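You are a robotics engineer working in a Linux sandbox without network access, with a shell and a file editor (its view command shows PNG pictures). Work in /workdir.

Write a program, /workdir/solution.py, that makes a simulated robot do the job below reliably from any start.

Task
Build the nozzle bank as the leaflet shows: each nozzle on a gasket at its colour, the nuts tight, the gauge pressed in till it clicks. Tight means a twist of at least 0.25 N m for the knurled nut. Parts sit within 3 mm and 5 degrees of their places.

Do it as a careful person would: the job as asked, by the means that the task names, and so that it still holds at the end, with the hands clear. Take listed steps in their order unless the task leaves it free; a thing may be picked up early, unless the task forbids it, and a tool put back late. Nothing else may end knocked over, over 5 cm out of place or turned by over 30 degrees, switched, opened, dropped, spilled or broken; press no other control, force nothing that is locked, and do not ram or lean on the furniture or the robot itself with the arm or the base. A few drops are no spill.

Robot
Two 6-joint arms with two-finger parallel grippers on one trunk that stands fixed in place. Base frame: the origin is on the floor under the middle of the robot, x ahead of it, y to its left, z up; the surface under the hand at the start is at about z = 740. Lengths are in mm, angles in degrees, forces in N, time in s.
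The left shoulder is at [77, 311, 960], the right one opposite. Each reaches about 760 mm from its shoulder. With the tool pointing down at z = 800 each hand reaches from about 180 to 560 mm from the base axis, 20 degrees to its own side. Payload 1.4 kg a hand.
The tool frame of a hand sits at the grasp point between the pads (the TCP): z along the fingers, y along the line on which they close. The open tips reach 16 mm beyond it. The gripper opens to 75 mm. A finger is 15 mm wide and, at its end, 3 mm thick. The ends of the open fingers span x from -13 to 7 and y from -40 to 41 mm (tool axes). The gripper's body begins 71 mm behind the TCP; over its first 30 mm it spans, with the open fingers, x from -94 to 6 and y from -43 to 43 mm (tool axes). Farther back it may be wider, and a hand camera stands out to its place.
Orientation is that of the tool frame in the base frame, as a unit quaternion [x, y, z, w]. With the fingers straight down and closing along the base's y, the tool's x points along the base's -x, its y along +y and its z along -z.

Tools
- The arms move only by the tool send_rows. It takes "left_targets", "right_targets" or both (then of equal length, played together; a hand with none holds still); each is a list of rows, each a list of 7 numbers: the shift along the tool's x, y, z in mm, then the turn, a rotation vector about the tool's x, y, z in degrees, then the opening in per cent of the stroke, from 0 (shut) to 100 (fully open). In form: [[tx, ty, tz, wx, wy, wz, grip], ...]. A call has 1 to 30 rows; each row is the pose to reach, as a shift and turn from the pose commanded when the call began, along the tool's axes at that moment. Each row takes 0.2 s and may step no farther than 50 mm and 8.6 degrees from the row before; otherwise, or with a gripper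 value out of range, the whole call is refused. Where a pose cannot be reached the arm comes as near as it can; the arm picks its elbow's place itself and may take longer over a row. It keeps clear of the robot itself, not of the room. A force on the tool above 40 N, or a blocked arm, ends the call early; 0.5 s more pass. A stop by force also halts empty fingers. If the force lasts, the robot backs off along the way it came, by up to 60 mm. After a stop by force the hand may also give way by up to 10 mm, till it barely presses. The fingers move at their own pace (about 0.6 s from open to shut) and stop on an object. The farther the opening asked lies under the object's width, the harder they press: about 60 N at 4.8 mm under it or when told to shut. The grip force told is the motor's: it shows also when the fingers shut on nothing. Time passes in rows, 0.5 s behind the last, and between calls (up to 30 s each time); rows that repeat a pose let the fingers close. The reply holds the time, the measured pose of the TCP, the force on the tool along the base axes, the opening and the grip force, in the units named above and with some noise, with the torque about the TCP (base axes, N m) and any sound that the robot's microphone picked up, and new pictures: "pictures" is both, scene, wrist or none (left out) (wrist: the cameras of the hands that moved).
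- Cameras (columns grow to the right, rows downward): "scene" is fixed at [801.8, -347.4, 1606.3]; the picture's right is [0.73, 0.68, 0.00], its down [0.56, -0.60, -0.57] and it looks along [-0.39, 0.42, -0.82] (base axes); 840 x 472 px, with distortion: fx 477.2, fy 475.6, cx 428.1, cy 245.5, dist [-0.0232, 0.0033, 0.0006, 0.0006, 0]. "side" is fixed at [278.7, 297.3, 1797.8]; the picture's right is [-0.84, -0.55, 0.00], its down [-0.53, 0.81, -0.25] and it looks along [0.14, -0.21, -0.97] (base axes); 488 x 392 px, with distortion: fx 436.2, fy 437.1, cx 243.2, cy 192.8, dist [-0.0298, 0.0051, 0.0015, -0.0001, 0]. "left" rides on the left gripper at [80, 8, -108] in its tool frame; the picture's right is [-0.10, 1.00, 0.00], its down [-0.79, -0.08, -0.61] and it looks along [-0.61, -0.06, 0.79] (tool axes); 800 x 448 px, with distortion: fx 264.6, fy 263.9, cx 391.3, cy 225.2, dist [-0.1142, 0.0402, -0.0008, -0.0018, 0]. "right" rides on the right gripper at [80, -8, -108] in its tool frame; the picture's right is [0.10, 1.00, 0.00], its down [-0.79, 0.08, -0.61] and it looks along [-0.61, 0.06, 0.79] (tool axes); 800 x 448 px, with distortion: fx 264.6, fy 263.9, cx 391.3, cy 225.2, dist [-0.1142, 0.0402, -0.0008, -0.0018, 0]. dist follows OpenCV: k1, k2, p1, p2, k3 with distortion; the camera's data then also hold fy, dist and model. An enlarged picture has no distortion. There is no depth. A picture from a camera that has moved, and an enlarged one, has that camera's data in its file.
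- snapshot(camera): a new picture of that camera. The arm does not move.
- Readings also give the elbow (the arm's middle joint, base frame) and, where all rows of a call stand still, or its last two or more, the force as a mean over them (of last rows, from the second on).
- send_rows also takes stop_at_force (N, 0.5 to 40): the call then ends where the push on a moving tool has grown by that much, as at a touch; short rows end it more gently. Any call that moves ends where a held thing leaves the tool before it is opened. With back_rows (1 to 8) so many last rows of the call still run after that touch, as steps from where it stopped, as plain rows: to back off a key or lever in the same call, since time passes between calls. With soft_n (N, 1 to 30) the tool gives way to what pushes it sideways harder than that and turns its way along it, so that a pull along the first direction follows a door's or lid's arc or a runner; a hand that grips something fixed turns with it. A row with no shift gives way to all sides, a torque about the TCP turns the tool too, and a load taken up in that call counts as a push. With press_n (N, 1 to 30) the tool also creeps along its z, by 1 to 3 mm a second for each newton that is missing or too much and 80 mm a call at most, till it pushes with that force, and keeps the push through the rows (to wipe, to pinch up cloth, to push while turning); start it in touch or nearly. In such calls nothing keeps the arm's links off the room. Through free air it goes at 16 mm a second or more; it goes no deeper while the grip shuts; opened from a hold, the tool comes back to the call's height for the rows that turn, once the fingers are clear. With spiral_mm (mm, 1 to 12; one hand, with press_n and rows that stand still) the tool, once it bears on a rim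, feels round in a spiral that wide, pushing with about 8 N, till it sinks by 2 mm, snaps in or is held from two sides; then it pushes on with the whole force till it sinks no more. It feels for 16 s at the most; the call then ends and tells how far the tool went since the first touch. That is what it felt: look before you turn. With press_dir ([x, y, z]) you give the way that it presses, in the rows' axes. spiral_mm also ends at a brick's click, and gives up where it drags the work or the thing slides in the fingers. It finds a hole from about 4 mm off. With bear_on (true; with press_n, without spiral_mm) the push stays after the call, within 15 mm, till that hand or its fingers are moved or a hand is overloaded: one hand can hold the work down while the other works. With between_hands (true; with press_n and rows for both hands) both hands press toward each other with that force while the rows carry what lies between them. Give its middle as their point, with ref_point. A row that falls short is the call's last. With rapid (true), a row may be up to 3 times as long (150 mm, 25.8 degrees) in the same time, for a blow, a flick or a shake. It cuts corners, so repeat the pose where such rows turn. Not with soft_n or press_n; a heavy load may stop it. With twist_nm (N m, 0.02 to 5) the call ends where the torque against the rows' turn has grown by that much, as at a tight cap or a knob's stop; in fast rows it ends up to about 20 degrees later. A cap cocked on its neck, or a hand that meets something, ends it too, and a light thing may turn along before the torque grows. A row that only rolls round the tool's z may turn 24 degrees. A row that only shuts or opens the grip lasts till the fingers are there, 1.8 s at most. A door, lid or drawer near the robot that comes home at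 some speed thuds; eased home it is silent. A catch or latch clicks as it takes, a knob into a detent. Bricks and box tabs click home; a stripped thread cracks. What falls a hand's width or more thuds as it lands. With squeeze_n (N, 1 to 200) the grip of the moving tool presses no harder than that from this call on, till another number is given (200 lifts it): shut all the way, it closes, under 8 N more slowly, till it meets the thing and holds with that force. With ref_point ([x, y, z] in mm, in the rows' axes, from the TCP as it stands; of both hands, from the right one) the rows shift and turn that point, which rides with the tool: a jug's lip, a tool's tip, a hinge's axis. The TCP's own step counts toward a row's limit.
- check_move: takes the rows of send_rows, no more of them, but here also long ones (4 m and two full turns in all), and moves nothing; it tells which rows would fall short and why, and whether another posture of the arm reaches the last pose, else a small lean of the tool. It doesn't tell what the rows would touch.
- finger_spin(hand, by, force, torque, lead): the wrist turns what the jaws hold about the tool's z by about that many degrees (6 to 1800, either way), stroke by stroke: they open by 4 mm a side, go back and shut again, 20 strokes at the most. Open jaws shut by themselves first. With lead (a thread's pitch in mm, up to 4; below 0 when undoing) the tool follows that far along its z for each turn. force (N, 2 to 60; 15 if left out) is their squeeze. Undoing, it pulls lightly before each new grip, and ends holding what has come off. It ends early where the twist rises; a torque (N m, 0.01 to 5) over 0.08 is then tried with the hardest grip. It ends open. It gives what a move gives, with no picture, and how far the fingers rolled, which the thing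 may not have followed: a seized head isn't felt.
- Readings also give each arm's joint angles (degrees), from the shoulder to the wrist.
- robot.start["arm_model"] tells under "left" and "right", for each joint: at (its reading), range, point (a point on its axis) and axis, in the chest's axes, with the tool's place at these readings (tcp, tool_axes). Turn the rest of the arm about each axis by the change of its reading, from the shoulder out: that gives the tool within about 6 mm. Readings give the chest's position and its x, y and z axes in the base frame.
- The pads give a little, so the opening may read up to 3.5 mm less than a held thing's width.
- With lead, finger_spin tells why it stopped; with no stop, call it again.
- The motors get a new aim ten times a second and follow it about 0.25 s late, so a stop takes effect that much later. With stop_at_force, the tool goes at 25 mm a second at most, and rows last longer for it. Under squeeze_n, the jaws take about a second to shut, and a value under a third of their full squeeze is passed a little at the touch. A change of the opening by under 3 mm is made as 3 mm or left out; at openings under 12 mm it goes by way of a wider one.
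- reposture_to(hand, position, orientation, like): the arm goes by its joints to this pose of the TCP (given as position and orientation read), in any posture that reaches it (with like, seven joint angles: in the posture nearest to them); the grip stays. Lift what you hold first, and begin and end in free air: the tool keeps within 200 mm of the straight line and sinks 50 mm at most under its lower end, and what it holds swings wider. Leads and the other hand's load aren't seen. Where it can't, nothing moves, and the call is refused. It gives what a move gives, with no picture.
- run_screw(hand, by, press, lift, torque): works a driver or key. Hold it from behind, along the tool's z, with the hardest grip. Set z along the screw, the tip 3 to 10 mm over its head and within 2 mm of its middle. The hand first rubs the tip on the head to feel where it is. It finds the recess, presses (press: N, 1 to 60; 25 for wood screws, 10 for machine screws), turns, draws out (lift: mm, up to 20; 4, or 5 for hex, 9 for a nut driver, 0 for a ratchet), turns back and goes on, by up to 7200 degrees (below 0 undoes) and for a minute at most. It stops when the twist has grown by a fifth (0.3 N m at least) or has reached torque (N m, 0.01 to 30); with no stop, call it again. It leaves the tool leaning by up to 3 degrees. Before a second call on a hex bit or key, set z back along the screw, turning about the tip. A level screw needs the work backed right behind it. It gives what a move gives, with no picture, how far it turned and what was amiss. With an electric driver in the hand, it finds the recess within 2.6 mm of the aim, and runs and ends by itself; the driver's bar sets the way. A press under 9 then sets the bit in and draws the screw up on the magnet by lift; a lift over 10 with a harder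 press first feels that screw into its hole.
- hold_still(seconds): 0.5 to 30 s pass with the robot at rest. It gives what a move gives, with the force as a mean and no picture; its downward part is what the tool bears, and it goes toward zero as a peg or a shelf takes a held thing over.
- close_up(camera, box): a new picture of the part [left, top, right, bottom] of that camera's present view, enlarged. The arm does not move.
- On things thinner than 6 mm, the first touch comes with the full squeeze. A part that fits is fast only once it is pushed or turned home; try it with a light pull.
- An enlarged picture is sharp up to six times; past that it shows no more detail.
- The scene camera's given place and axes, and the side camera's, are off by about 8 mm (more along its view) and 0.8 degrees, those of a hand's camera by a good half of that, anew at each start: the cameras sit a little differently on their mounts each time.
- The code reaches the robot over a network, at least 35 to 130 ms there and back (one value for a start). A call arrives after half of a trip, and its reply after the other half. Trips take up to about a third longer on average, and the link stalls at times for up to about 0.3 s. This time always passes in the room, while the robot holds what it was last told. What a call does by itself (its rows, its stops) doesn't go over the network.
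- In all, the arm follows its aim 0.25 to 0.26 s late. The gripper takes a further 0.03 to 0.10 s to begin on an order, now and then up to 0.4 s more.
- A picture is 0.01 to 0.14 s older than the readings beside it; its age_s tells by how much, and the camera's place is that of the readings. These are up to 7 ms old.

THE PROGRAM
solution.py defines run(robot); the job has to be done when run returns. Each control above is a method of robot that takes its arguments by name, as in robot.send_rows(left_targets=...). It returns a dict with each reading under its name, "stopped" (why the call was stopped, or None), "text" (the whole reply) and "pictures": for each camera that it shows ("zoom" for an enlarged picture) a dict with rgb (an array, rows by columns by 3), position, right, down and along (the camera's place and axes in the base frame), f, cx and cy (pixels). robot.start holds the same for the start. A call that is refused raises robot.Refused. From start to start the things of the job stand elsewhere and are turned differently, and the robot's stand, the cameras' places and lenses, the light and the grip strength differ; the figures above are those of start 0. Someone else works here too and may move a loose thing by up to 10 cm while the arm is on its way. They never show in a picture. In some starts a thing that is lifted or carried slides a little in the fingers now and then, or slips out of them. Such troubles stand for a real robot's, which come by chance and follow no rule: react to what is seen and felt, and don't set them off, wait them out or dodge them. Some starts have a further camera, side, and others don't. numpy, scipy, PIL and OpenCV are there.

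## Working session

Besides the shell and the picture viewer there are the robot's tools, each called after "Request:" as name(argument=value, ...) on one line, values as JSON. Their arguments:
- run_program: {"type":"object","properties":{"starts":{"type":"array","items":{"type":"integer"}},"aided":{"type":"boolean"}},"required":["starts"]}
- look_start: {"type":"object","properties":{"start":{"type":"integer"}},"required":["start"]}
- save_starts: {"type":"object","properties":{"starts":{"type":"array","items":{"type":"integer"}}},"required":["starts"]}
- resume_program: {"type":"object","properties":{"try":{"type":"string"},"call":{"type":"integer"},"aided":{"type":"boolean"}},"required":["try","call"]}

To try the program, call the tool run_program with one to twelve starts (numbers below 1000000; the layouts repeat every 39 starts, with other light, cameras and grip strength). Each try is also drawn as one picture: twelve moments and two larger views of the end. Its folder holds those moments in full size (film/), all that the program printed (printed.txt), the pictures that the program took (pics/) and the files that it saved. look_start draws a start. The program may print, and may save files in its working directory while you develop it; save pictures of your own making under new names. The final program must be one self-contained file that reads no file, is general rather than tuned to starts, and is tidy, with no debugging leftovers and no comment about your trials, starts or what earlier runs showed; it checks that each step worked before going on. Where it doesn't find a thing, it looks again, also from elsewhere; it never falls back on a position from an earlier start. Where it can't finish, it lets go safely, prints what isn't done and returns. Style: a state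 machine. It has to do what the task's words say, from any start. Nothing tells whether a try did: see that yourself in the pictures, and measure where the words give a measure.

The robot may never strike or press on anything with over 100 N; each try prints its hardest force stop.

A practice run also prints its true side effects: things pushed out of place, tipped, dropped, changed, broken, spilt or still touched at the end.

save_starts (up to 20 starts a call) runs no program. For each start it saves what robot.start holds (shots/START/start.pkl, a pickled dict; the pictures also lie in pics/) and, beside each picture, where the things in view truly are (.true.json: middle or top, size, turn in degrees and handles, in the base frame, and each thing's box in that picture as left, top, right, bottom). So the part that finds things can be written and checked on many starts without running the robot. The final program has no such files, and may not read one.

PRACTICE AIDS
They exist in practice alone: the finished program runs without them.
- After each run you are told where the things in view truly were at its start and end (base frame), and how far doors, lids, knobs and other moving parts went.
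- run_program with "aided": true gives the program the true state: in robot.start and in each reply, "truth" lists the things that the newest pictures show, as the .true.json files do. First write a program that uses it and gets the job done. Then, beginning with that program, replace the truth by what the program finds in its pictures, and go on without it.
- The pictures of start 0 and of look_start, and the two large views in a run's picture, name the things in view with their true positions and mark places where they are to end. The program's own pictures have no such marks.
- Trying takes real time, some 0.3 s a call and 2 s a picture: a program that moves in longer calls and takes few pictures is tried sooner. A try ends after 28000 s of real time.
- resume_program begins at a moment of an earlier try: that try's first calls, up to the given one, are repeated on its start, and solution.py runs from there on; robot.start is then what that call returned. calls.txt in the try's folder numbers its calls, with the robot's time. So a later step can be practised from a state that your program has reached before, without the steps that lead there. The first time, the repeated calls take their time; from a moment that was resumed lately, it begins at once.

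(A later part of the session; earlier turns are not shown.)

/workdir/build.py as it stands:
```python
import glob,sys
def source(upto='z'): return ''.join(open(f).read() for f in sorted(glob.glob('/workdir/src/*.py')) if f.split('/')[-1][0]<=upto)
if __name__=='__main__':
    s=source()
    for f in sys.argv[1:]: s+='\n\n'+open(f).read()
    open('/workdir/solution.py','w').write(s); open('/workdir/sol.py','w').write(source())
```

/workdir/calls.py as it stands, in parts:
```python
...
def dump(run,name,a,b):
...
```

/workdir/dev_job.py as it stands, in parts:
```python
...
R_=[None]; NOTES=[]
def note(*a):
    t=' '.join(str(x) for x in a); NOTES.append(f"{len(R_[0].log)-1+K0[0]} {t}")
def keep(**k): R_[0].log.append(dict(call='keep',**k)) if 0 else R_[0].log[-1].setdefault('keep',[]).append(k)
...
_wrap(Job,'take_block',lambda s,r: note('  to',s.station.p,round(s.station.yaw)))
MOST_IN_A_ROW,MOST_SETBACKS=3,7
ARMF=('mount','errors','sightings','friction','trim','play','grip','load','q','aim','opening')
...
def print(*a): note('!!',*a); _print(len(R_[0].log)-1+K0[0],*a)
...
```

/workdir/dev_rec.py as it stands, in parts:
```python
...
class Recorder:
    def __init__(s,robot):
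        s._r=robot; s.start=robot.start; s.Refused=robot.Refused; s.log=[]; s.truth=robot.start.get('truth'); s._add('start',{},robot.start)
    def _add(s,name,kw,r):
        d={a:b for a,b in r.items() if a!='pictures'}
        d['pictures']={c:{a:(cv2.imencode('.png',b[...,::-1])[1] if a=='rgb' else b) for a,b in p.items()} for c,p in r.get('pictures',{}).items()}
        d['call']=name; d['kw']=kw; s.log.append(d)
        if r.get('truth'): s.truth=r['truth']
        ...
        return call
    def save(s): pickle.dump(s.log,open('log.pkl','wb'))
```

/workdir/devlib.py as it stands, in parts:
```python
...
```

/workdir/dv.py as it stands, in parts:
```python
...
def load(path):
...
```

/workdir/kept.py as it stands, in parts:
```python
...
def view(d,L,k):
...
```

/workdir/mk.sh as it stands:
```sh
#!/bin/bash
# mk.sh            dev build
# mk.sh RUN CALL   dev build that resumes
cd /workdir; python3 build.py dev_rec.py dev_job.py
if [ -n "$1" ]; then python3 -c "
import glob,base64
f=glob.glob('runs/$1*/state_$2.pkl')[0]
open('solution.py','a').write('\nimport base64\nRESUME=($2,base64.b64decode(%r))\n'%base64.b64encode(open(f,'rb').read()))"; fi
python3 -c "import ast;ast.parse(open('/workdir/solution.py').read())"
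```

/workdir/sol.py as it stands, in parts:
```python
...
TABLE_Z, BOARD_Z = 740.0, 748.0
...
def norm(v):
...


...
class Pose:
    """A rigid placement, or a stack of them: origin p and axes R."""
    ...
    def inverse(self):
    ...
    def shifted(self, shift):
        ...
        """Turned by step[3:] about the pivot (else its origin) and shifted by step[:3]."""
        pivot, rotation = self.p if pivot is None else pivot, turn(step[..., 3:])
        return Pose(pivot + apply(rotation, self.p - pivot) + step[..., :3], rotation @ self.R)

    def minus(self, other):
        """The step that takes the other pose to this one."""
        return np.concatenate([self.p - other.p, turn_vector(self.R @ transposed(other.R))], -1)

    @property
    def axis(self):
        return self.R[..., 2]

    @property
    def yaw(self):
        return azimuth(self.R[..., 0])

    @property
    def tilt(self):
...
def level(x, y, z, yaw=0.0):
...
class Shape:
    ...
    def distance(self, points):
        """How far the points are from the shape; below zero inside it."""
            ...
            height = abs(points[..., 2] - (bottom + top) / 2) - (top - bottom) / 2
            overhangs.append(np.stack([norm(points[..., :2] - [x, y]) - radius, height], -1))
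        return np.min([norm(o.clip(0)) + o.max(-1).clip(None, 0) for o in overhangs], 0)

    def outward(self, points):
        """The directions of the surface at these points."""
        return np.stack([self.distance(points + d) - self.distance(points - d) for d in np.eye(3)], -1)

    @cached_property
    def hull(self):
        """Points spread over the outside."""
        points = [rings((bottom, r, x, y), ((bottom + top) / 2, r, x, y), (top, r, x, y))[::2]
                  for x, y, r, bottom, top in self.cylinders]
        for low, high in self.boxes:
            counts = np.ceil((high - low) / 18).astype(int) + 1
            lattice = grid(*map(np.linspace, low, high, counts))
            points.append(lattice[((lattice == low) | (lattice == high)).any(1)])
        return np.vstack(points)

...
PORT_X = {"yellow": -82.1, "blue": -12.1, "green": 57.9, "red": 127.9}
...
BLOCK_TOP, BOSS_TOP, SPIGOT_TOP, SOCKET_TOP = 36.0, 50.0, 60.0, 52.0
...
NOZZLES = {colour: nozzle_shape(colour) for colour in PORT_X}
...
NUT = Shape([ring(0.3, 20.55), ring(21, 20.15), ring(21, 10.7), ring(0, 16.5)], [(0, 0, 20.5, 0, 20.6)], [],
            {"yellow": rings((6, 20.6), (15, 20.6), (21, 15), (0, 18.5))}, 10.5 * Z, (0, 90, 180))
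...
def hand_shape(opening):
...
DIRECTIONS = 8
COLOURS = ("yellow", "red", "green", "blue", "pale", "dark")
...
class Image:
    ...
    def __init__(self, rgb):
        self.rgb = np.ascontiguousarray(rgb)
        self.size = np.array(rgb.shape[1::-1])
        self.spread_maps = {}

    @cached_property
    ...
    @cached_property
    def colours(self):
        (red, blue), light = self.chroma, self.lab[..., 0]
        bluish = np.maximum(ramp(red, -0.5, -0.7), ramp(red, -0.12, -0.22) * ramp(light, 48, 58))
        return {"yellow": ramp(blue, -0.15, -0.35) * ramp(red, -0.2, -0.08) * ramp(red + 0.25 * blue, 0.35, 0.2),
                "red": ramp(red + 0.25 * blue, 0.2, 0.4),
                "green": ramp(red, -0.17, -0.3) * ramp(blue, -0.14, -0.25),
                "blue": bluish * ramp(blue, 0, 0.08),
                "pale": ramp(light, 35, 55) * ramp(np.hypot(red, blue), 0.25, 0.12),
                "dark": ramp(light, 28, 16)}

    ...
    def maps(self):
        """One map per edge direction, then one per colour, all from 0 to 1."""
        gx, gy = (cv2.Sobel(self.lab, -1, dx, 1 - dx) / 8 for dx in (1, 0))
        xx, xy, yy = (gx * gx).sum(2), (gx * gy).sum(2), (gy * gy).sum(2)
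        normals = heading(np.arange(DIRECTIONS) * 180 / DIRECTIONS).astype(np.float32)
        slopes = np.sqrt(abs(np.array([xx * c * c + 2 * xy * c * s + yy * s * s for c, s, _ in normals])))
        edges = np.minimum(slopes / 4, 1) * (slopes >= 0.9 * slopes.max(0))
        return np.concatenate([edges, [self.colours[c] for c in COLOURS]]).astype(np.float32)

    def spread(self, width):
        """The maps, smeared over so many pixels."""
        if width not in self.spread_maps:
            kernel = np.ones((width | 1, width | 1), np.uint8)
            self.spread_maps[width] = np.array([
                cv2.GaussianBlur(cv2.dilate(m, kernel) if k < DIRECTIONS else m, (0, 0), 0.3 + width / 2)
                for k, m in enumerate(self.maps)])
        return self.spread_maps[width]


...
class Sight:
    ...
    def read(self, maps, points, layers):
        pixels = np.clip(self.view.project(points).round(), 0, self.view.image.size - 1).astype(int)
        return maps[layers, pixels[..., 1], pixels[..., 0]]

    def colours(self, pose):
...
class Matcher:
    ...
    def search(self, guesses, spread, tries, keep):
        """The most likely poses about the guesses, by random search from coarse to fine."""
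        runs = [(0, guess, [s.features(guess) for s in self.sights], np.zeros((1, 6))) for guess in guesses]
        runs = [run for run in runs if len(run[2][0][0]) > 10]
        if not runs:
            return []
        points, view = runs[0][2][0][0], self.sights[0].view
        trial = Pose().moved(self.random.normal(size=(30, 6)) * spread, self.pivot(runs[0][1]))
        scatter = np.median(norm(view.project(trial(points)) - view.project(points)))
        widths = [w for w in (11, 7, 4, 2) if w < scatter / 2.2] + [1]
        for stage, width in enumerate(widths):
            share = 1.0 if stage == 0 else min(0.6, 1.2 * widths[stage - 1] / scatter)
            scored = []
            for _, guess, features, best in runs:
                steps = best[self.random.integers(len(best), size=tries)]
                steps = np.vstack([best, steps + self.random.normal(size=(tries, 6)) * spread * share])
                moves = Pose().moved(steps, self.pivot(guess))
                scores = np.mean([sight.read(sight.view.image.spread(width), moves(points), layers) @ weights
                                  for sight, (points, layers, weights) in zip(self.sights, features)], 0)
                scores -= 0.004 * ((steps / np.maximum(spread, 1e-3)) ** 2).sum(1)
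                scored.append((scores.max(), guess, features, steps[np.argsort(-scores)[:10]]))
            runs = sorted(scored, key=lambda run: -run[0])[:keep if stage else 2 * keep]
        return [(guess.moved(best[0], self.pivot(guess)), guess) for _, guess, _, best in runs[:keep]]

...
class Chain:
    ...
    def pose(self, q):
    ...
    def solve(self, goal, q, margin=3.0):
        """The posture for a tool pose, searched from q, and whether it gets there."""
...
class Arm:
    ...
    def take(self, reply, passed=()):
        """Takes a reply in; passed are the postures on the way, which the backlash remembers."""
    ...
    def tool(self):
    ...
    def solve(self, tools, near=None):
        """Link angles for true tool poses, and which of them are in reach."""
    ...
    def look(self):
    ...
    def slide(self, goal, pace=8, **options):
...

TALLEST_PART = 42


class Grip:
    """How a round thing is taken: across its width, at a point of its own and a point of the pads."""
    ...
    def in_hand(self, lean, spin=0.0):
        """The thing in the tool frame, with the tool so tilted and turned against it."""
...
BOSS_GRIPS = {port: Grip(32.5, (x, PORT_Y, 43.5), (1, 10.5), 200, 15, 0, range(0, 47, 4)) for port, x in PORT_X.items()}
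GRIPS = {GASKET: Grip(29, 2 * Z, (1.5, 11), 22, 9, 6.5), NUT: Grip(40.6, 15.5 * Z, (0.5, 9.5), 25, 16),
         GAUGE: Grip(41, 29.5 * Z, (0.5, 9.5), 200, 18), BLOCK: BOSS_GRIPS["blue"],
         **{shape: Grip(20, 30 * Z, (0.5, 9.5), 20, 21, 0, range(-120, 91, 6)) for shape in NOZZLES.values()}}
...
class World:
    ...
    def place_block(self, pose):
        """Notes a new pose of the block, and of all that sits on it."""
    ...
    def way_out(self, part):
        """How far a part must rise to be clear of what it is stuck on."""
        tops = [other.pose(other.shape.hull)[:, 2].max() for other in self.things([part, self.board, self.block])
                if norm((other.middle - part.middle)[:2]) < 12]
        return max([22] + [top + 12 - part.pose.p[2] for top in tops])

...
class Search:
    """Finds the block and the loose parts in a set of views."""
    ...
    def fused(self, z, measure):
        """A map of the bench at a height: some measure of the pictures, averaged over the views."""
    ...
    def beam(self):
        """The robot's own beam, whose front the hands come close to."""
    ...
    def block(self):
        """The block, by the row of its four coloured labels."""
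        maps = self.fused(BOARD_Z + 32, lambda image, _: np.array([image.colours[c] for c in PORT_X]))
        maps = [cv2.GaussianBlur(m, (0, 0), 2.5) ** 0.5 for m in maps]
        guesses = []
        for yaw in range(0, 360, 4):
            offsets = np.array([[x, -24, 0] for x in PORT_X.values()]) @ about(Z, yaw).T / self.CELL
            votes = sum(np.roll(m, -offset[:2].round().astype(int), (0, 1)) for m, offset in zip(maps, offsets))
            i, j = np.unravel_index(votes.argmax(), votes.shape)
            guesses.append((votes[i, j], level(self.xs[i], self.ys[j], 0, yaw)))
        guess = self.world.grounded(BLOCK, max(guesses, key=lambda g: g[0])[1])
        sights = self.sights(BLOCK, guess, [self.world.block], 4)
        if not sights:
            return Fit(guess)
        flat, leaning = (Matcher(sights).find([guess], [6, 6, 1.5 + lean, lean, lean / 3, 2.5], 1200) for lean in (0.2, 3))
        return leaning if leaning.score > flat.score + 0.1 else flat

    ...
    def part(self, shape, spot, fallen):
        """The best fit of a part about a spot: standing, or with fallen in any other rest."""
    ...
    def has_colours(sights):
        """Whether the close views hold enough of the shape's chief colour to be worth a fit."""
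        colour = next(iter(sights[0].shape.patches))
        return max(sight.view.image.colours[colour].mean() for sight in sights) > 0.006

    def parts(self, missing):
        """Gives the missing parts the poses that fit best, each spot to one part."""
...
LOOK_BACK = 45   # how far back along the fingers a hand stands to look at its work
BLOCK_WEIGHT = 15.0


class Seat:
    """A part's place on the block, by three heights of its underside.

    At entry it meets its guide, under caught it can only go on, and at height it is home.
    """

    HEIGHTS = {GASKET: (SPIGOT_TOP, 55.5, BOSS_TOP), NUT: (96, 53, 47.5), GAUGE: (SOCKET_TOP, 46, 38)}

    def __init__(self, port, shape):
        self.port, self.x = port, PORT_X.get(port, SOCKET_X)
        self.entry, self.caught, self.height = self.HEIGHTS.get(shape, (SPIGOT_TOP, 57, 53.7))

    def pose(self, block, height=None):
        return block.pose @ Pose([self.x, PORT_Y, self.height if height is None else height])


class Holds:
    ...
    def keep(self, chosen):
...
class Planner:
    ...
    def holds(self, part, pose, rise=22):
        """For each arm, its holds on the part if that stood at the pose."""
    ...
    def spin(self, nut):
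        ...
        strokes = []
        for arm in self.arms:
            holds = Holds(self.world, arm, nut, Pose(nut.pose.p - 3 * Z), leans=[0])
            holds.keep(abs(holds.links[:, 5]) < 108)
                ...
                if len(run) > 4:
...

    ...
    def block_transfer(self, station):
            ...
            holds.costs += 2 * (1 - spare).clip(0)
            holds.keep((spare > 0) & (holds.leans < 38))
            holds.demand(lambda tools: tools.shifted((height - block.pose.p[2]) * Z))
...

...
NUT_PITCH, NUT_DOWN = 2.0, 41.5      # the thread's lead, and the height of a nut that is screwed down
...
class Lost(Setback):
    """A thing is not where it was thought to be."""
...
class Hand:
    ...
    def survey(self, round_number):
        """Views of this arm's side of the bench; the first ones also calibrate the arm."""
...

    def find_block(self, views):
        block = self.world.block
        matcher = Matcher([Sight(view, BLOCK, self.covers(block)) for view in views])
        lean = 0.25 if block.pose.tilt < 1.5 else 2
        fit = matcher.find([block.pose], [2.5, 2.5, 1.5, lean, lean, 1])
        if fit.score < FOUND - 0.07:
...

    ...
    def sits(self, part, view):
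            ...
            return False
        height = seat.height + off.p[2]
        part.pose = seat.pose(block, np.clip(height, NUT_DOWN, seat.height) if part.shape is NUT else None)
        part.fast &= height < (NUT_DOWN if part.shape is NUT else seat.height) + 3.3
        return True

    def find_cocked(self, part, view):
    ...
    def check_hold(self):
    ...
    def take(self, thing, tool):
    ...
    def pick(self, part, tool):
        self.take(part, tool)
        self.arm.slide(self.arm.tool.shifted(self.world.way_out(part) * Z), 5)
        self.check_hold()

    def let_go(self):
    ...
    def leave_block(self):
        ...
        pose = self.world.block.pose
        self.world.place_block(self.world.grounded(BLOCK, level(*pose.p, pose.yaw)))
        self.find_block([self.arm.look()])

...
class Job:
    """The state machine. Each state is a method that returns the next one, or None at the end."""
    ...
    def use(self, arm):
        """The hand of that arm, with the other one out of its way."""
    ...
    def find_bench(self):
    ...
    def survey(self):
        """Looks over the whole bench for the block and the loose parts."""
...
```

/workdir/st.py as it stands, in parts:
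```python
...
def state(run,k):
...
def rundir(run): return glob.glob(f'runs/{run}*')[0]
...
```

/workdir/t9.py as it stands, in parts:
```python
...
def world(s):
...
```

View /workdir/v/a.png

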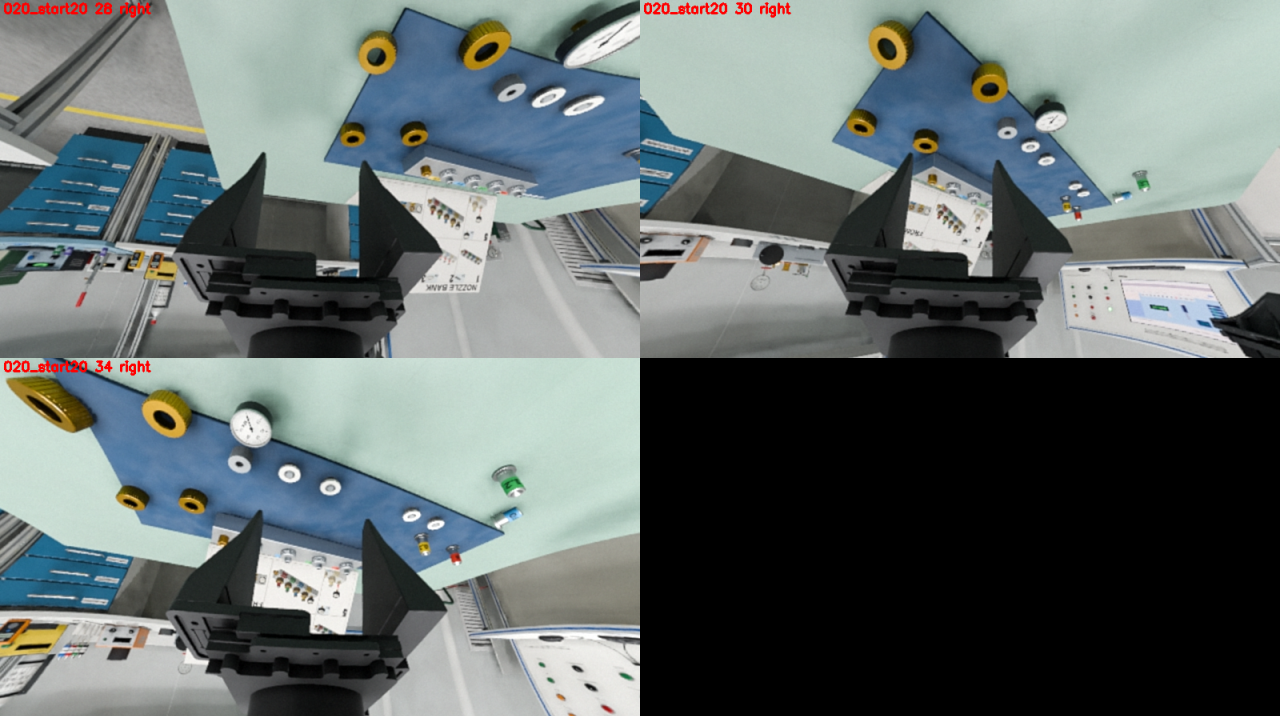

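```bash
cd /workdir && cat > t23.py <<'E'
from st import *
import resource,sys
def rss(t): print(t,resource.getrusage(0).ru_maxrss//1024,'MB',flush=True)
class Stop(BaseException): pass
class Fake:
    class Refused(Exception): pass
    def __init__(s,L,upto): s.L=L; s.k=0; s.start=s.get(0); s.upto=upto
    def get(s,k):
        d=dict(s.L[k]); d['pictures']={c:{**p,'rgb':cv2.imdecode(p['rgb'],1)[...,::-1].copy()} for c,p in d.get('pictures',{}).items()}; return d
    def __getattr__(s,name):
        def call(**kw):
            if s.k>=s.upto: raise Stop()
            s.k+=1; return s.get(s.k)
        return call
def surveyed(run,upto=38):
    L=pickle.load(open(rundir(run)+'/log.pkl','rb'))[:upto+1]; job=Job(Fake(L,upto)); rss('start')
    job.find_bench(); rss('bench')
    V=[]
    for arm in job.arms: V+=job.use(arm).survey(0); rss('survey')
    return job,V,L
if __name__=='__main__':
    job,V,L=surveyed(sys.argv[1]); S=Search(job.world,V); S.beam(); rss('beam')
    maps=S.fused(BOARD_Z+32,lambda image,_: np.array([image.colours[c] for c in PORT_X])); rss('fused')
    im=np.stack([maps[1],maps[2]+maps[0],maps[3]+maps[0]],-1); cv2.imwrite('v/a.png',cv2.resize((im.clip(0,1)**.5*255).astype(np.uint8)[::-1,::-1],None,fx=3,fy=3))
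    f=S.block(); print(f.score,f.pose.p,f.pose.yaw); rss('block')
    job.world.place_block(f.pose); S.parts(job.world.parts); rss('parts')
E
python3 t23.py 020_start20
```

```text
start 120 MB
bench 236 MB
survey 760 MB
survey 770 MB
beam 770 MB
fused 770 MB
0.07763131370834549 [616.19 248.19 746.38] 125.37046617326631
block 789 MB
parts 790 MB
```

View /workdir/v/a.png

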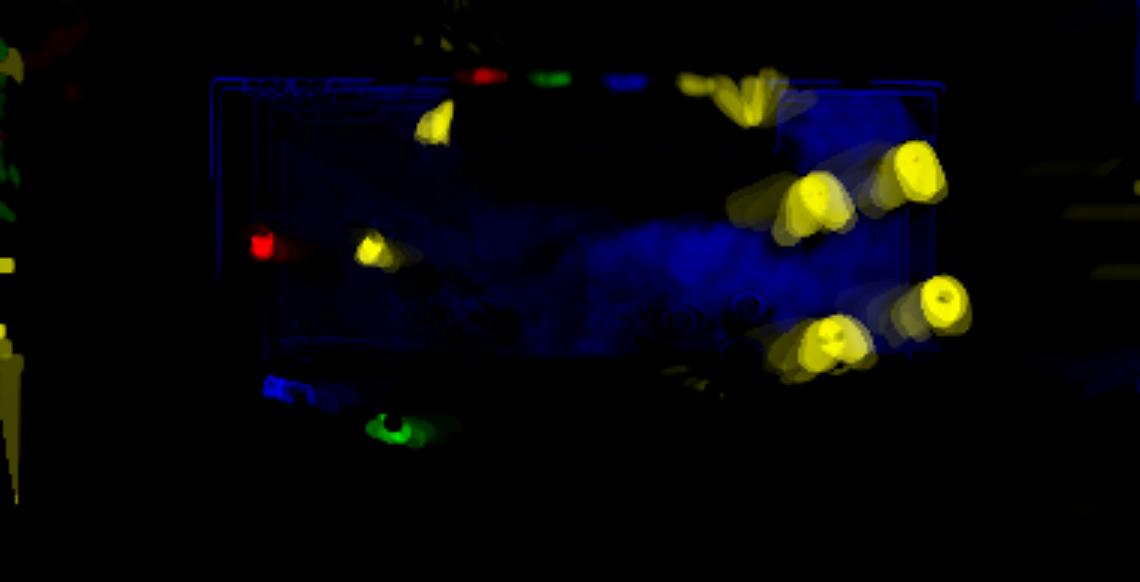

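```bash
cd /workdir && rm -rf src_bak3 && cp -r src src_bak3 && python3 - <<'E'
import re
def sub(f,a,b,n=1):
    s=open(f'src/{f}.py').read(); assert s.count(a)>=1,(f,a); assert n==0 or s.count(a)==n,(f,a,s.count(a)); open(f'src/{f}.py','w').write(s.replace(a,b))
sub('c_vision','''        self.size = np.array(rgb.shape[1::-1])
        self.spread_maps = {}
''','''        self.size = np.array(rgb.shape[1::-1])
''')
sub('c_vision','''        """One map per edge direction, then one per colour, all from 0 to 1."""''','''        """One map per edge direction, then one per colour, all from 0 to 255."""''')
sub('c_vision','''        edges = np.minimum(slopes / 4, 1) * (slopes >= 0.9 * slopes.max(0))
        return np.concatenate([edges, [self.colours[c] for c in COLOURS]]).astype(np.float32)
''','''        edges = np.minimum(slopes / 4, 1) * (slopes >= 0.9 * slopes.max(0))
        return np.array([(255 * m).astype(np.uint8) for m in (*edges, *map(self.colours.get, COLOURS))])
''')
sub('c_vision','''        if width not in self.spread_maps:
            kernel = np.ones((width | 1, width | 1), np.uint8)
            self.spread_maps[width] = np.array([
                cv2.GaussianBlur(cv2.dilate(m, kernel) if k < DIRECTIONS else m, (0, 0), 0.3 + width / 2)
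                for k, m in enumerate(self.maps)])
        return self.spread_maps[width]
''','''        kernel = np.ones((width | 1, width | 1), np.uint8)
        return np.array([cv2.GaussianBlur(cv2.dilate(m, kernel) if k < DIRECTIONS else m, (0, 0), 0.3 + width / 2)
                         for k, m in enumerate(self.maps)])
''')
sub('c_vision','return maps[layers, pixels[..., 1], pixels[..., 0]]','return maps[layers, pixels[..., 1], pixels[..., 0]] / 255')
sub('c_vision','''            scored = []
''','''            scored, spread_maps = [], [sight.view.image.spread(width) for sight in self.sights]
''')
sub('c_vision','''                scores = np.mean([sight.read(sight.view.image.spread(width), moves(points), layers) @ weights
                                  for sight, (points, layers, weights) in zip(self.sights, features)], 0)
''','''                scores = np.mean([sight.read(maps, moves(points), layers) @ weights for sight, maps,
                                  (points, layers, weights) in zip(self.sights, spread_maps, features)], 0)
''')
sub('c_vision','''    @cached_property
    def chroma(self):''','''    @property
    def chroma(self):''')
sub('c_vision','''    @cached_property
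    def colours(self):
        (red''','''    def colours(self):
        (red''')
sub('c_vision','(*edges, *map(self.colours.get, COLOURS))','(*edges, *map(self.colours().get, COLOURS))')
sub('c_vision','''    def spread(self, width):''','''    def colour(self, name):
        return self.maps[DIRECTIONS + COLOURS.index(name)] / 255

    def spread(self, width):''')
sub('f_search','''lambda image, _: np.array([image.colours[c] for c in PORT_X]))
        maps = [cv2.GaussianBlur(m, (0, 0), 2.5) ** 0.5 for m in maps]''','''lambda image, _: np.array([image.colour(name) for name in PORT_X]))
        maps = [np.log(cv2.GaussianBlur(m, (0, 0), 2.5) + 0.002) for m in maps]''')
sub('f_search','sight.view.image.colours[colour].mean()','sight.view.image.colour(colour).mean()')
E
grep -n "colours\b" src/*.py | grep -v "^src/b"; time python3 t23.py 020_start20
```

```text
src/c_vision.py:19:    """Pixels, with the maps of edges and colours that are drawn from them."""
src/c_vision.py:36:    def colours(self):
src/c_vision.py:54:        return np.array([(255 * m).astype(np.uint8) for m in (*edges, *map(self.colours().get, COLOURS))])
src/c_vision.py:184:    def colours(self, pose):
src/c_vision.py:264:        colours = np.concatenate([sight.colours(pose) for sight in self.sights])
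src/c_vision.py:265:        if len(colours) > 3:
src/c_vision.py:266:            score *= 0.3 + 0.7 * ramp(colours.mean(), 0, 0.6)
src/f_search.py:95:        if not sights or not self.has_colours(sights):
src/f_search.py:107:    def has_colours(sights):
start 120 MB
bench 188 MB
survey 266 MB
survey 277 MB
beam 277 MBTraceback (most recent call last):
  File "/workdir/t23.py", line 23, in <module>
    maps=S.fused(BOARD_Z+32,lambda image,_: np.array([image.colours[c] for c in PORT_X])); rss('fused')
  File "/workdir/sol.py", line 1144, in fused
    total, weights = total + weight * measure(image, shown), weights + weight
                                      ~~~~~~~^^^^^^^^^^^^^^
  File "/workdir/t23.py", line 23, in <lambda>
    maps=S.fused(BOARD_Z+32,lambda image,_: np.array([image.colours[c] for c in PORT_X])); rss('fused')
                                                      ~~~~~~~~~~~~~^^^
TypeError: 'method' object is not subscriptable

real	0m9.791s
user	0m8.912s
sys	0m0.745s
```

```bash
cd /workdir && sed -i 's/image.colours\[c\]/image.colour(c)/' t23.py && python3 t23.py 020_start20 | tail -3 && cat > t24.py <<'E'
from st import *
g=GRIPS[NUT]
for lean in (0,6,8,10,12,14):
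  for op in (40.5,53.6):
    h=hand_shape(round(op)); out=[]
    nut=Pose([0,0,41.5-3])
    for spin in range(0,181,5):
        t=nut@g.in_hand(lean,spin).inverse()
        pts=np.vstack([NOZZLES['red'].hull+[70,0,54],NUT.hull+[70,0,47.5]])
        out.append(h.distance(t.inverse()(pts)).min())
    cam=t(h.body); 
    print(lean,op,round(min(out),1),np.argmin(out)*5,'cam low',cam[-20:,2].min().round(), 'wrist offset',norm(t([-44,0,-180])[:2]).round())
E
python3 t24.py
```

```text
0.6697310359849066 [686.32  17.42 749.12] 87.41006649414184
block 293 MB
parts 293 MB
0 40.5 2.3 45 cam low 154.0 wrist offset 44.0
0 53.6 -1.1 50 cam low 154.0 wrist offset 44.0
6 40.5 5.6 45 cam low 143.0 wrist offset 24.0
6 53.6 2.9 50 cam low 143.0 wrist offset 24.0
8 40.5 7.5 45 cam low 139.0 wrist offset 18.0
8 53.6 4.4 55 cam low 139.0 wrist offset 18.0
10 40.5 8.8 50 cam low 135.0 wrist offset 11.0
10 53.6 5.7 55 cam low 135.0 wrist offset 11.0
12 40.5 10.3 50 cam low 131.0 wrist offset 4.0
12 53.6 7.1 55 cam low 131.0 wrist offset 4.0
14 40.5 12.0 50 cam low 127.0 wrist offset 3.0
14 53.6 8.5 110 cam low 127.0 wrist offset 3.0
```

```bash
cd /workdir && cat > ed.py <<'E'
def sub(f,a,b,n=1):
    s=open(f'/workdir/src/{f}.py').read(); assert s.count(a)>=1,(f,a); assert n==0 or s.count(a)==n,(f,a,s.count(a)); open(f'/workdir/src/{f}.py','w').write(s.replace(a,b))
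E
python3 - <<'E'
from ed import sub
sub('e_world','GASKET: Grip(29, 2 * Z, (1.5, 11), 22, 9, 6.5)','GASKET: Grip(29, 2 * Z, (1.5, 13.8), 22, 7, 3.5)')
sub('g_plan','GASKET: (SPIGOT_TOP, 55.5, BOSS_TOP)','GASKET: (SPIGOT_TOP, 56.5, BOSS_TOP)')
sub('g_plan','''Pose(nut.pose.p - 3 * Z), leans=[0])''','''Pose(nut.pose.p - 3 * Z), leans=[SPIN_LEAN])''')
sub('g_plan','''BLOCK_WEIGHT = 15.0
''','''SPIN_LEAN = 10   # the tilt that keeps the fingers' wide ends off the next nozzle while a nut is turned
BLOCK_WEIGHT = 15.0
''')
sub('g_plan','holds.keep((spare > 0) & (holds.leans < 38))','holds.keep((spare > 0) & (holds.leans < 30))')
sub('h_skills','''    def find_block(self, views):
''','''    def find_block(self, views, spread=2.5):
''')
sub('h_skills','''[2.5, 2.5, 1.5, lean, lean, 1])''','''[spread, spread, 1.5, lean, lean, 0.4 * spread], int(160 * spread))''')
sub('h_skills','''level(*pose.p, pose.yaw)))
        self.find_block([self.arm.look()])''','''level(*pose.p, pose.yaw)))
        self.find_block([self.arm.look()], 12)''')
sub('h_skills','''        height = seat.height + off.p[2]
        part.pose = seat.pose(block, np.clip(height, NUT_DOWN, seat.height) if part.shape is NUT else None)
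        part.fast &= height < (NUT_DOWN if part.shape is NUT else seat.height) + 3.3
        return True
''','''        height = np.clip(seat.height + off.p[2], NUT_DOWN, seat.height) if part.shape is NUT else seat.height
        part.pose = seat.pose(block, height)
        part.fast &= height < NUT_DOWN + 3.3
        return True
''')
sub('h_skills','''        self.take(part, tool)
        self.arm.slide(self.arm.tool.shifted(self.world.way_out(part) * Z), 5)
        self.check_hold()
''','''        """Takes a part up, at first with a light pull. One that stays on its port then is fast there."""
        arm, port = self.arm, part.port
        self.take(part, tool)
        start, way_out = arm.tool, self.world.way_out(part)
        arm.slide(start.shifted(LIGHT_PULL * Z), 5)
        self.check_hold()
        if arm.tool.p[2] < start.p[2] + 6:
            arm.slide(start, 5)
            self.let_go()
            part.port, part.fast = port, bool(port)
            raise Lost(f"the {part.name} does not come up")
        if way_out > LIGHT_PULL:
            arm.slide(start.shifted(way_out * Z), 5)
''')
sub('e_world','''        return max([22] + [top''','''        return max([LIGHT_PULL] + [top''')
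sub('e_world','''TALLEST_PART = 42
''','''TALLEST_PART = 42
LIGHT_PULL = 22   # a rise that the soft arm turns into some 6 N where a part does not follow
''')
E
cat t21.py | head -40; timeout 560 python3 t21.py 2>&1 | tail -32
```

```text
from t9 import *
for s in map(int,sys.argv[1:]):
    W,A=world(s); j=Job.__new__(Job); j.world=W; j.arms=A; j.planner=Planner(W,A); out=[]; t0=time.time()
    for n in range(6):
        try: st=j.plan_block().__name__
        except Lost: out.append('LOST'); break
        t=j.transfer
        if st=='pick': out.append(f'move {j.part.name} {desc(t)}'); stage(W,j.part,t); continue
        q=t.arm.solve(t.take)[0]
        out.append(f"{st} {t.port} {desc(t)} tau {t.arm.chain.torques(q,15)[1]:.1f} el {q[2]:.0f} by {j.station.minus(W.block.pose)[[0,1,5]].round()}"); W.block.pose=j.station
        if st=='fetch_block': break
    print(s,' | '.join(out),f'{time.time()-t0:.0f}s',flush=True)
```

```bash
cd /workdir && python3 - <<'E'
from ed import sub
sub('h_skills','''        height = np.clip(seat.height + off.p[2], NUT_DOWN, seat.height) if part.shape is NUT else seat.height
        part.pose = seat.pose(block, height)
        part.fast &= height < NUT_DOWN + 3.3
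        return True
''','''        height = seat.height
        if part.shape is NUT:
            height = np.clip(height + off.p[2], NUT_DOWN, height)
            part.fast &= height < NUT_DOWN + 3.3
        part.pose = seat.pose(block, height)
        return True
''')
E
(timeout 560 python3 t21.py 0 1 2 3 4 5 6 7 8 9 10 11 12 13 14 > v/t21a.txt 2>&1 &) ; sleep 3; timeout 560 python3 t21.py 15 16 17 18 19 20 21 22 23 24 25 26 27 28 > v/t21b.txt 2>&1; sleep 20; cat v/t21a.txt v/t21b.txt | cut -c1-260
```

```text
0 slide_block blue l24>24:1.2 tau 21.7 el 45 by [-20. 100.   0.] | fetch_block blue l28>28:1.5 tau 19.0 el 81 by [-242. -159.  -10.] 8s
1 fetch_block blue l20>20:2.1 tau 19.2 el 72 by [-234. -169.   -2.] 1s
2 move nut r0>0:0.0 | slide_block blue r28>28:1.3 tau 21.7 el 48 by [-80. -40.   0.] | fetch_block blue r16>16:1.2 tau 19.0 el 68 by [-224.  182.  -10.] 14s
3 slide_block blue r24>24:1.2 tau 21.3 el 49 by [-90.  80.   0.] | fetch_block blue l12>12:1.7 tau 19.5 el 59 by [-170.   59.    0.] 10s
4 slide_block blue l40>40:1.9 tau 23.0 el 47 by [-90.   0.  -3.] | move yellow nozzle l0>0:0.0 | slide_block blue l20>20:1.1 tau 21.2 el 44 by [  0. 140.  -2.] | fetch_block blue l28>28:1.1 tau 18.9 el 82 by [-230. -215.  -10.] 19s
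5 slide_block blue l24>24:1.2 tau 21.2 el 50 by [-30.  40.   0.] | fetch_block blue l24>24:2.5 tau 19.1 el 77 by [-216. -104.    0.] 11s
6 fetch_block blue l24>24:3.0 tau 19.0 el 76 by [-282. -157.   24.] 1s
7 slide_block blue l28>28:1.3 tau 21.5 el 49 by [-20. -20.   0.] | move nut r0>0:0.0 | slide_block blue r20>20:1.0 tau 21.1 el 46 by [  0. -80.   0.] | fetch_block blue r16>16:3.0 tau 19.8 el 58 by [-232.  124.  -16.] 34s
8 slide_block blue l24>24:1.2 tau 21.2 el 52 by [-60.   0.   0.] | fetch_block blue l24>24:2.7 tau 19.2 el 69 by [-240.  -62.   11.] 7s
15 slide_block blue l32>32:1.5 tau 22.1 el 46 by [-50. 100.  -9.] | fetch_block blue l28>28:3.5 tau 19.7 el 72 by [-290. -241.  -17.] 5s
16 fetch_block blue l24>24:3.9 tau 19.7 el 70 by [-235.  -47.   -2.] 1s
17 slide_block blue l44>44:2.3 tau 23.4 el 46 by [-80.  60.   0.] | move yellow nozzle l0>0:0.0 | slide_block blue l24>24:1.2 tau 21.1 el 52 by [ 0. 60.  0.] | fetch_block blue l28>28:4.8 tau 20.0 el 69 by [-271. -148.   -2.] 18s
18 slide_block blue l20>20:1.0 tau 21.3 el 45 by [-30.   0.   0.] | fetch_block blue l24>24:3.7 tau 19.7 el 70 by [-263. -158.    0.] 7s
19 fetch_block blue l20>20:2.0 tau 19.1 el 73 by [-229. -120.   -1.] 1s
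20 move yellow nozzle l0>0:0.0 | slide_block green l44>44:3.6 tau 23.9 el 36 by [-120.  120.    2.] | fetch_block blue l28>28:4.5 tau 19.8 el 71 by [-259. -132.   -0.] 4s
21 fetch_block blue l8>8:2.3 tau 19.8 el 51 by [-217.  -16.   -8.] 1s
22 slide_block blue l32>32:1.5 tau 22.1 el 49 by [-50.  60.   0.] | fetch_block blue l28>28:2.8 tau 19.6 el 76 by [-236.  -42.   -7.] 6s
23 slide_block blue l24>24:1.2 tau 21.7 el 45 by [-50.  40.  18.] | fetch_block blue l28>28:1.2 tau 19.0 el 82 by [-229. -153.  -24.] 6s
24 fetch_block blue l8>8:1.8 tau 19.6 el 54 by [-249. -175.   -5.] 1s
25 move green nozzle l0>0:0.0 | fetch_block blue l28>28:4.8 tau 19.9 el 70 by [-281. -145.   -9.] 2s
26 slide_block blue l28>28:1.4 tau 21.9 el 44 by [-30.  60.   0.] | fetch_block blue l28>28:4.4 tau 19.8 el 72 by [-259. -112.   -1.] 7s
27 slide_block blue l28>28:1.3 tau 21.8 el 49 by [-50. -60.  15.] | fetch_block blue r8>8:1.6 tau 19.5 el 55 by [-222.   33.    7.] 11s
28 slide_block blue l28>28:1.4 tau 21.9 el 47 by [-30.  20.   0.] | move yellow nozzle l0>0:0.0 | slide_block blue l20>20:1.0 tau 21.1 el 46 by [ 0. 60.  0.] | fetch_block blue l24>24:4.1 tau 19.9 el 68 by [-263. -151.    0.] 24s
```

```bash
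cd /workdir && sleep 60; tail -6 v/t21a.txt | cut -c1-260; cat t9.py | head -50; cat > t25.py <<'E'
from st import *
for run,k in (('020_start3',439),('020_start10',607)):
    j=state(run,k)
    for n in j.world.nuts:
        s=j.planner.spin(n); print(run,n.port,s and (s[0].name,s[2],round(180-s[1].tilt),s[0].solve(s[1])[0].round()))
E
python3 t25.py
```

```text
9 slide_block blue l28>28:1.4 tau 21.9 el 47 by [-30.  20.   0.] | move yellow nozzle l0>0:0.0 | slide_block blue l20>20:1.0 tau 21.1 el 46 by [  0. 120.   0.] | fetch_block blue l24>24:3.0 tau 19.4 el 73 by [-263. -197.    0.] 24s
10 slide_block blue l28>28:1.3 tau 21.6 el 50 by [-70.  40.   0.] | fetch_block blue l12>12:1.6 tau 19.5 el 59 by [-193.    6.    3.] 9s
11 slide_block blue l40>40:1.9 tau 22.9 el 48 by [-100.  -20.   -9.] | move yellow nozzle l0>0:0.0 | slide_block blue l20>20:1.0 tau 21.0 el 49 by [  0. 100.   0.] | fetch_block blue l28>28:1.2 tau 19.1 el 81 by [-171. -170.    0.] 18s
12 slide_block blue l24>24:1.2 tau 21.6 el 45 by [-60.  40.   0.] | fetch_block blue l20>20:2.1 tau 19.1 el 70 by [-227. -101.   16.] 8s
13 fetch_block blue l8>8:0.3 tau 18.9 el 62 by [-193.   33.    0.] 1s
14 slide_block blue l28>28:1.3 tau 21.8 el 47 by [-50.  40. -14.] | fetch_block blue l24>24:3.6 tau 19.7 el 69 by [-275. -249.   -0.] 6s
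from devlib import *
class R: pass
def world(s):
    T=truth(s); r=R(); r.start=pickle.load(open(f'shots/{s}/start.pkl','rb')); W=World(board_truth(T)); A=[Arm(r,h) for h in ('left','right')]
    rng=np.random.default_rng(s)
    for t in T:
        n=t['name']; c=np.array(t['centre'],float)
        if 'block' in n: W.block.pose=level(*c[:2],748,t['yaw'])@Pose([-11,0,0]); continue
        p=[p for p in W.parts if p.name in n and p.pose is None and 'board' not in n]
        if not p: continue
        p=p[0]; h=19 if p.shape is GAUGE else p.shape.middle[2]
        if t['tilt']>45: p.pose=W.rest(p.shape,c,97,rng.uniform(0,360))
        elif t['tilt']>2: p.pose=W.perches(p.shape,c)[-4]
        else: p.pose=Pose(c-h*Z)
    return W,A
def desc(t): return f"{t.arm.name[0]}{180-t.take.tilt:.0f}>{180-t.put.tilt:.0f}:{t.cost:.1f}"
def stage(W,p,t):
    pose=t.put@t.take.inverse()@p.pose; tilt=min(p.shape.rests,key=lambda r:abs(r-pose.tilt)); p.pose=W.rest(p.shape,pose(p.shape.middle),tilt,azimuth(pose.axis))
if __name__=='__main__':
  for s in map(int,sys.argv[1:]):
    W,A=world(s); P=Planner(W,A); t0=time.time(); out=[]
    for st,bl in P.stations():
        t=P.block_transfer(st)
        if t: break
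    if not t: out.append('NO BLOCK'); st,bl=P.stations()[0]
    out.append(f"st {st.p[:2]} {st.yaw:.0f} h{P.carry_height(st)-740:.0f} {desc(t) if t else ''} blockers {[p.name for p in bl]}")
    for p in bl:
        t=P.next_transfer(p,None,[Thing('x',BLOCK,st)]); out.append(desc(t) if t else 'NOMOVE')
        if t: stage(W,p,t)
    W.block.pose=st
    for group in (W.gaskets,W.nozzles,W.nuts,[W.gauge]):
        out.append('|')
        ports=sorted(PORT_X,key=lambda c:-st([PORT_X[c],0,0])[1]) if len(group)>1 else ['socket']
        for port in ports:
            seat=Seat(port,group[0].shape); c=[p for p in group if not p.port and p.pose is not None and (group is not W.nozzles or port in p.name)]
            if not c: out.append('absent'); continue
            p=max(c,key=lambda p:p.middle[1]) ; o=[]
            for k in range(4):
                t=P.next_transfer(p,seat); o.append(desc(t) if t else f'FAIL{p.middle}')
                if not t or t.seat: break
                stage(W,p,t)
            out.append('+'.join(o)); p.port=port; p.pose=seat.pose(W.block)
    print(s,' '.join(out),f'{time.time()-t0:.0f}s',flush=True)
020_start3 yellow ('left', 210, 10, array([ 45.,  33., 101.,  53.,  98., 103.]))
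020_start3 red ('left', 210, 10, array([ 12.,  13., 132.,  42.,  98., 101.]))
020_start3 blue ('left', 210, 10, array([ 36.,  25., 115.,  48.,  98., 105.]))
020_start3 green ('left', 210, 10, array([ 26.,  18., 126.,  44.,  98., 104.]))
020_start10 yellow ('left', 210, 10, array([49., 34., 99., 48., 99., 99.]))
020_start10 green ('left', 210, 10, array([ 31.,  17., 125.,  39.,  99., 101.]))
020_start10 red ('left', 220, 10, array([ 18.,  12., 133.,  38.,  99., 108.]))
020_start10 blue ('left', 210, 10, array([ 41.,  25., 114.,  43.,  99., 101.]))
```

```bash
cd /workdir && python3 - <<'E'
s=open('dev_rec.py').read()
s=s.replace("s._r=robot; s.start","s._f=open('log.tmp','wb'); s._n=0; s._r=robot; s.start")
s=s.replace("d['call']=name; d['kw']=kw; s.log.append(d)","d['call']=name; d['kw']=kw; s._flush(); s.log.append(d)")
s=s.replace("    def save(s): pickle.dump(s.log,open('log.pkl','wb'))","""    def _flush(s):
        while s._n<len(s.log): pickle.dump(s.log[s._n],s._f); s.log[s._n]=None; s._n+=1
    def save(s):
        import os
        s._flush(); s._f.close(); f=open('log.tmp','rb'); pickle.dump([pickle.load(f) for _ in range(s._n)],open('log.pkl','wb')); os.remove('log.tmp')""")
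open('dev_rec.py','w').write(s)
s=open('dev_job.py').read()
s=s.replace("MOST_IN_A_ROW,MOST_SETBACKS=3,7","MOST_IN_A_ROW,MOST_SETBACKS=4,9")
s=s.replace('''NOTES.append(f"{len(R_[0].log)-1+K0[0]} {t}")''','''NOTES.append(f"{len(R_[0].log)-1+K0[0]} {t}"); open('notes.txt','a').write(NOTES[-1]+'\\n')''')
open('dev_job.py','w').write(s)
E
./mk.sh; df -h /workdir /tmp | cat; du -sh runs; cat > mon.sh <<'E'
#!/bin/bash
while true; do echo "$(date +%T) $(free -m | awk 'NR==2{print $3}') $(ps -eo rss --sort=-rss | sed -n 2,5p | awk '{printf "%d ", $1/1024}')"; sleep 20; done > /workdir/v/mon.txt
E
chmod +x mon.sh; (setsid nohup ./mon.sh >/dev/null 2>&1 &)
```

```text
Filesystem      Size  Used Avail Use% Mounted on
/dev/vda        252G  3.8G   78G   5% /
/dev/vda        252G  3.8G   78G   5% /
2.1G	runs
```

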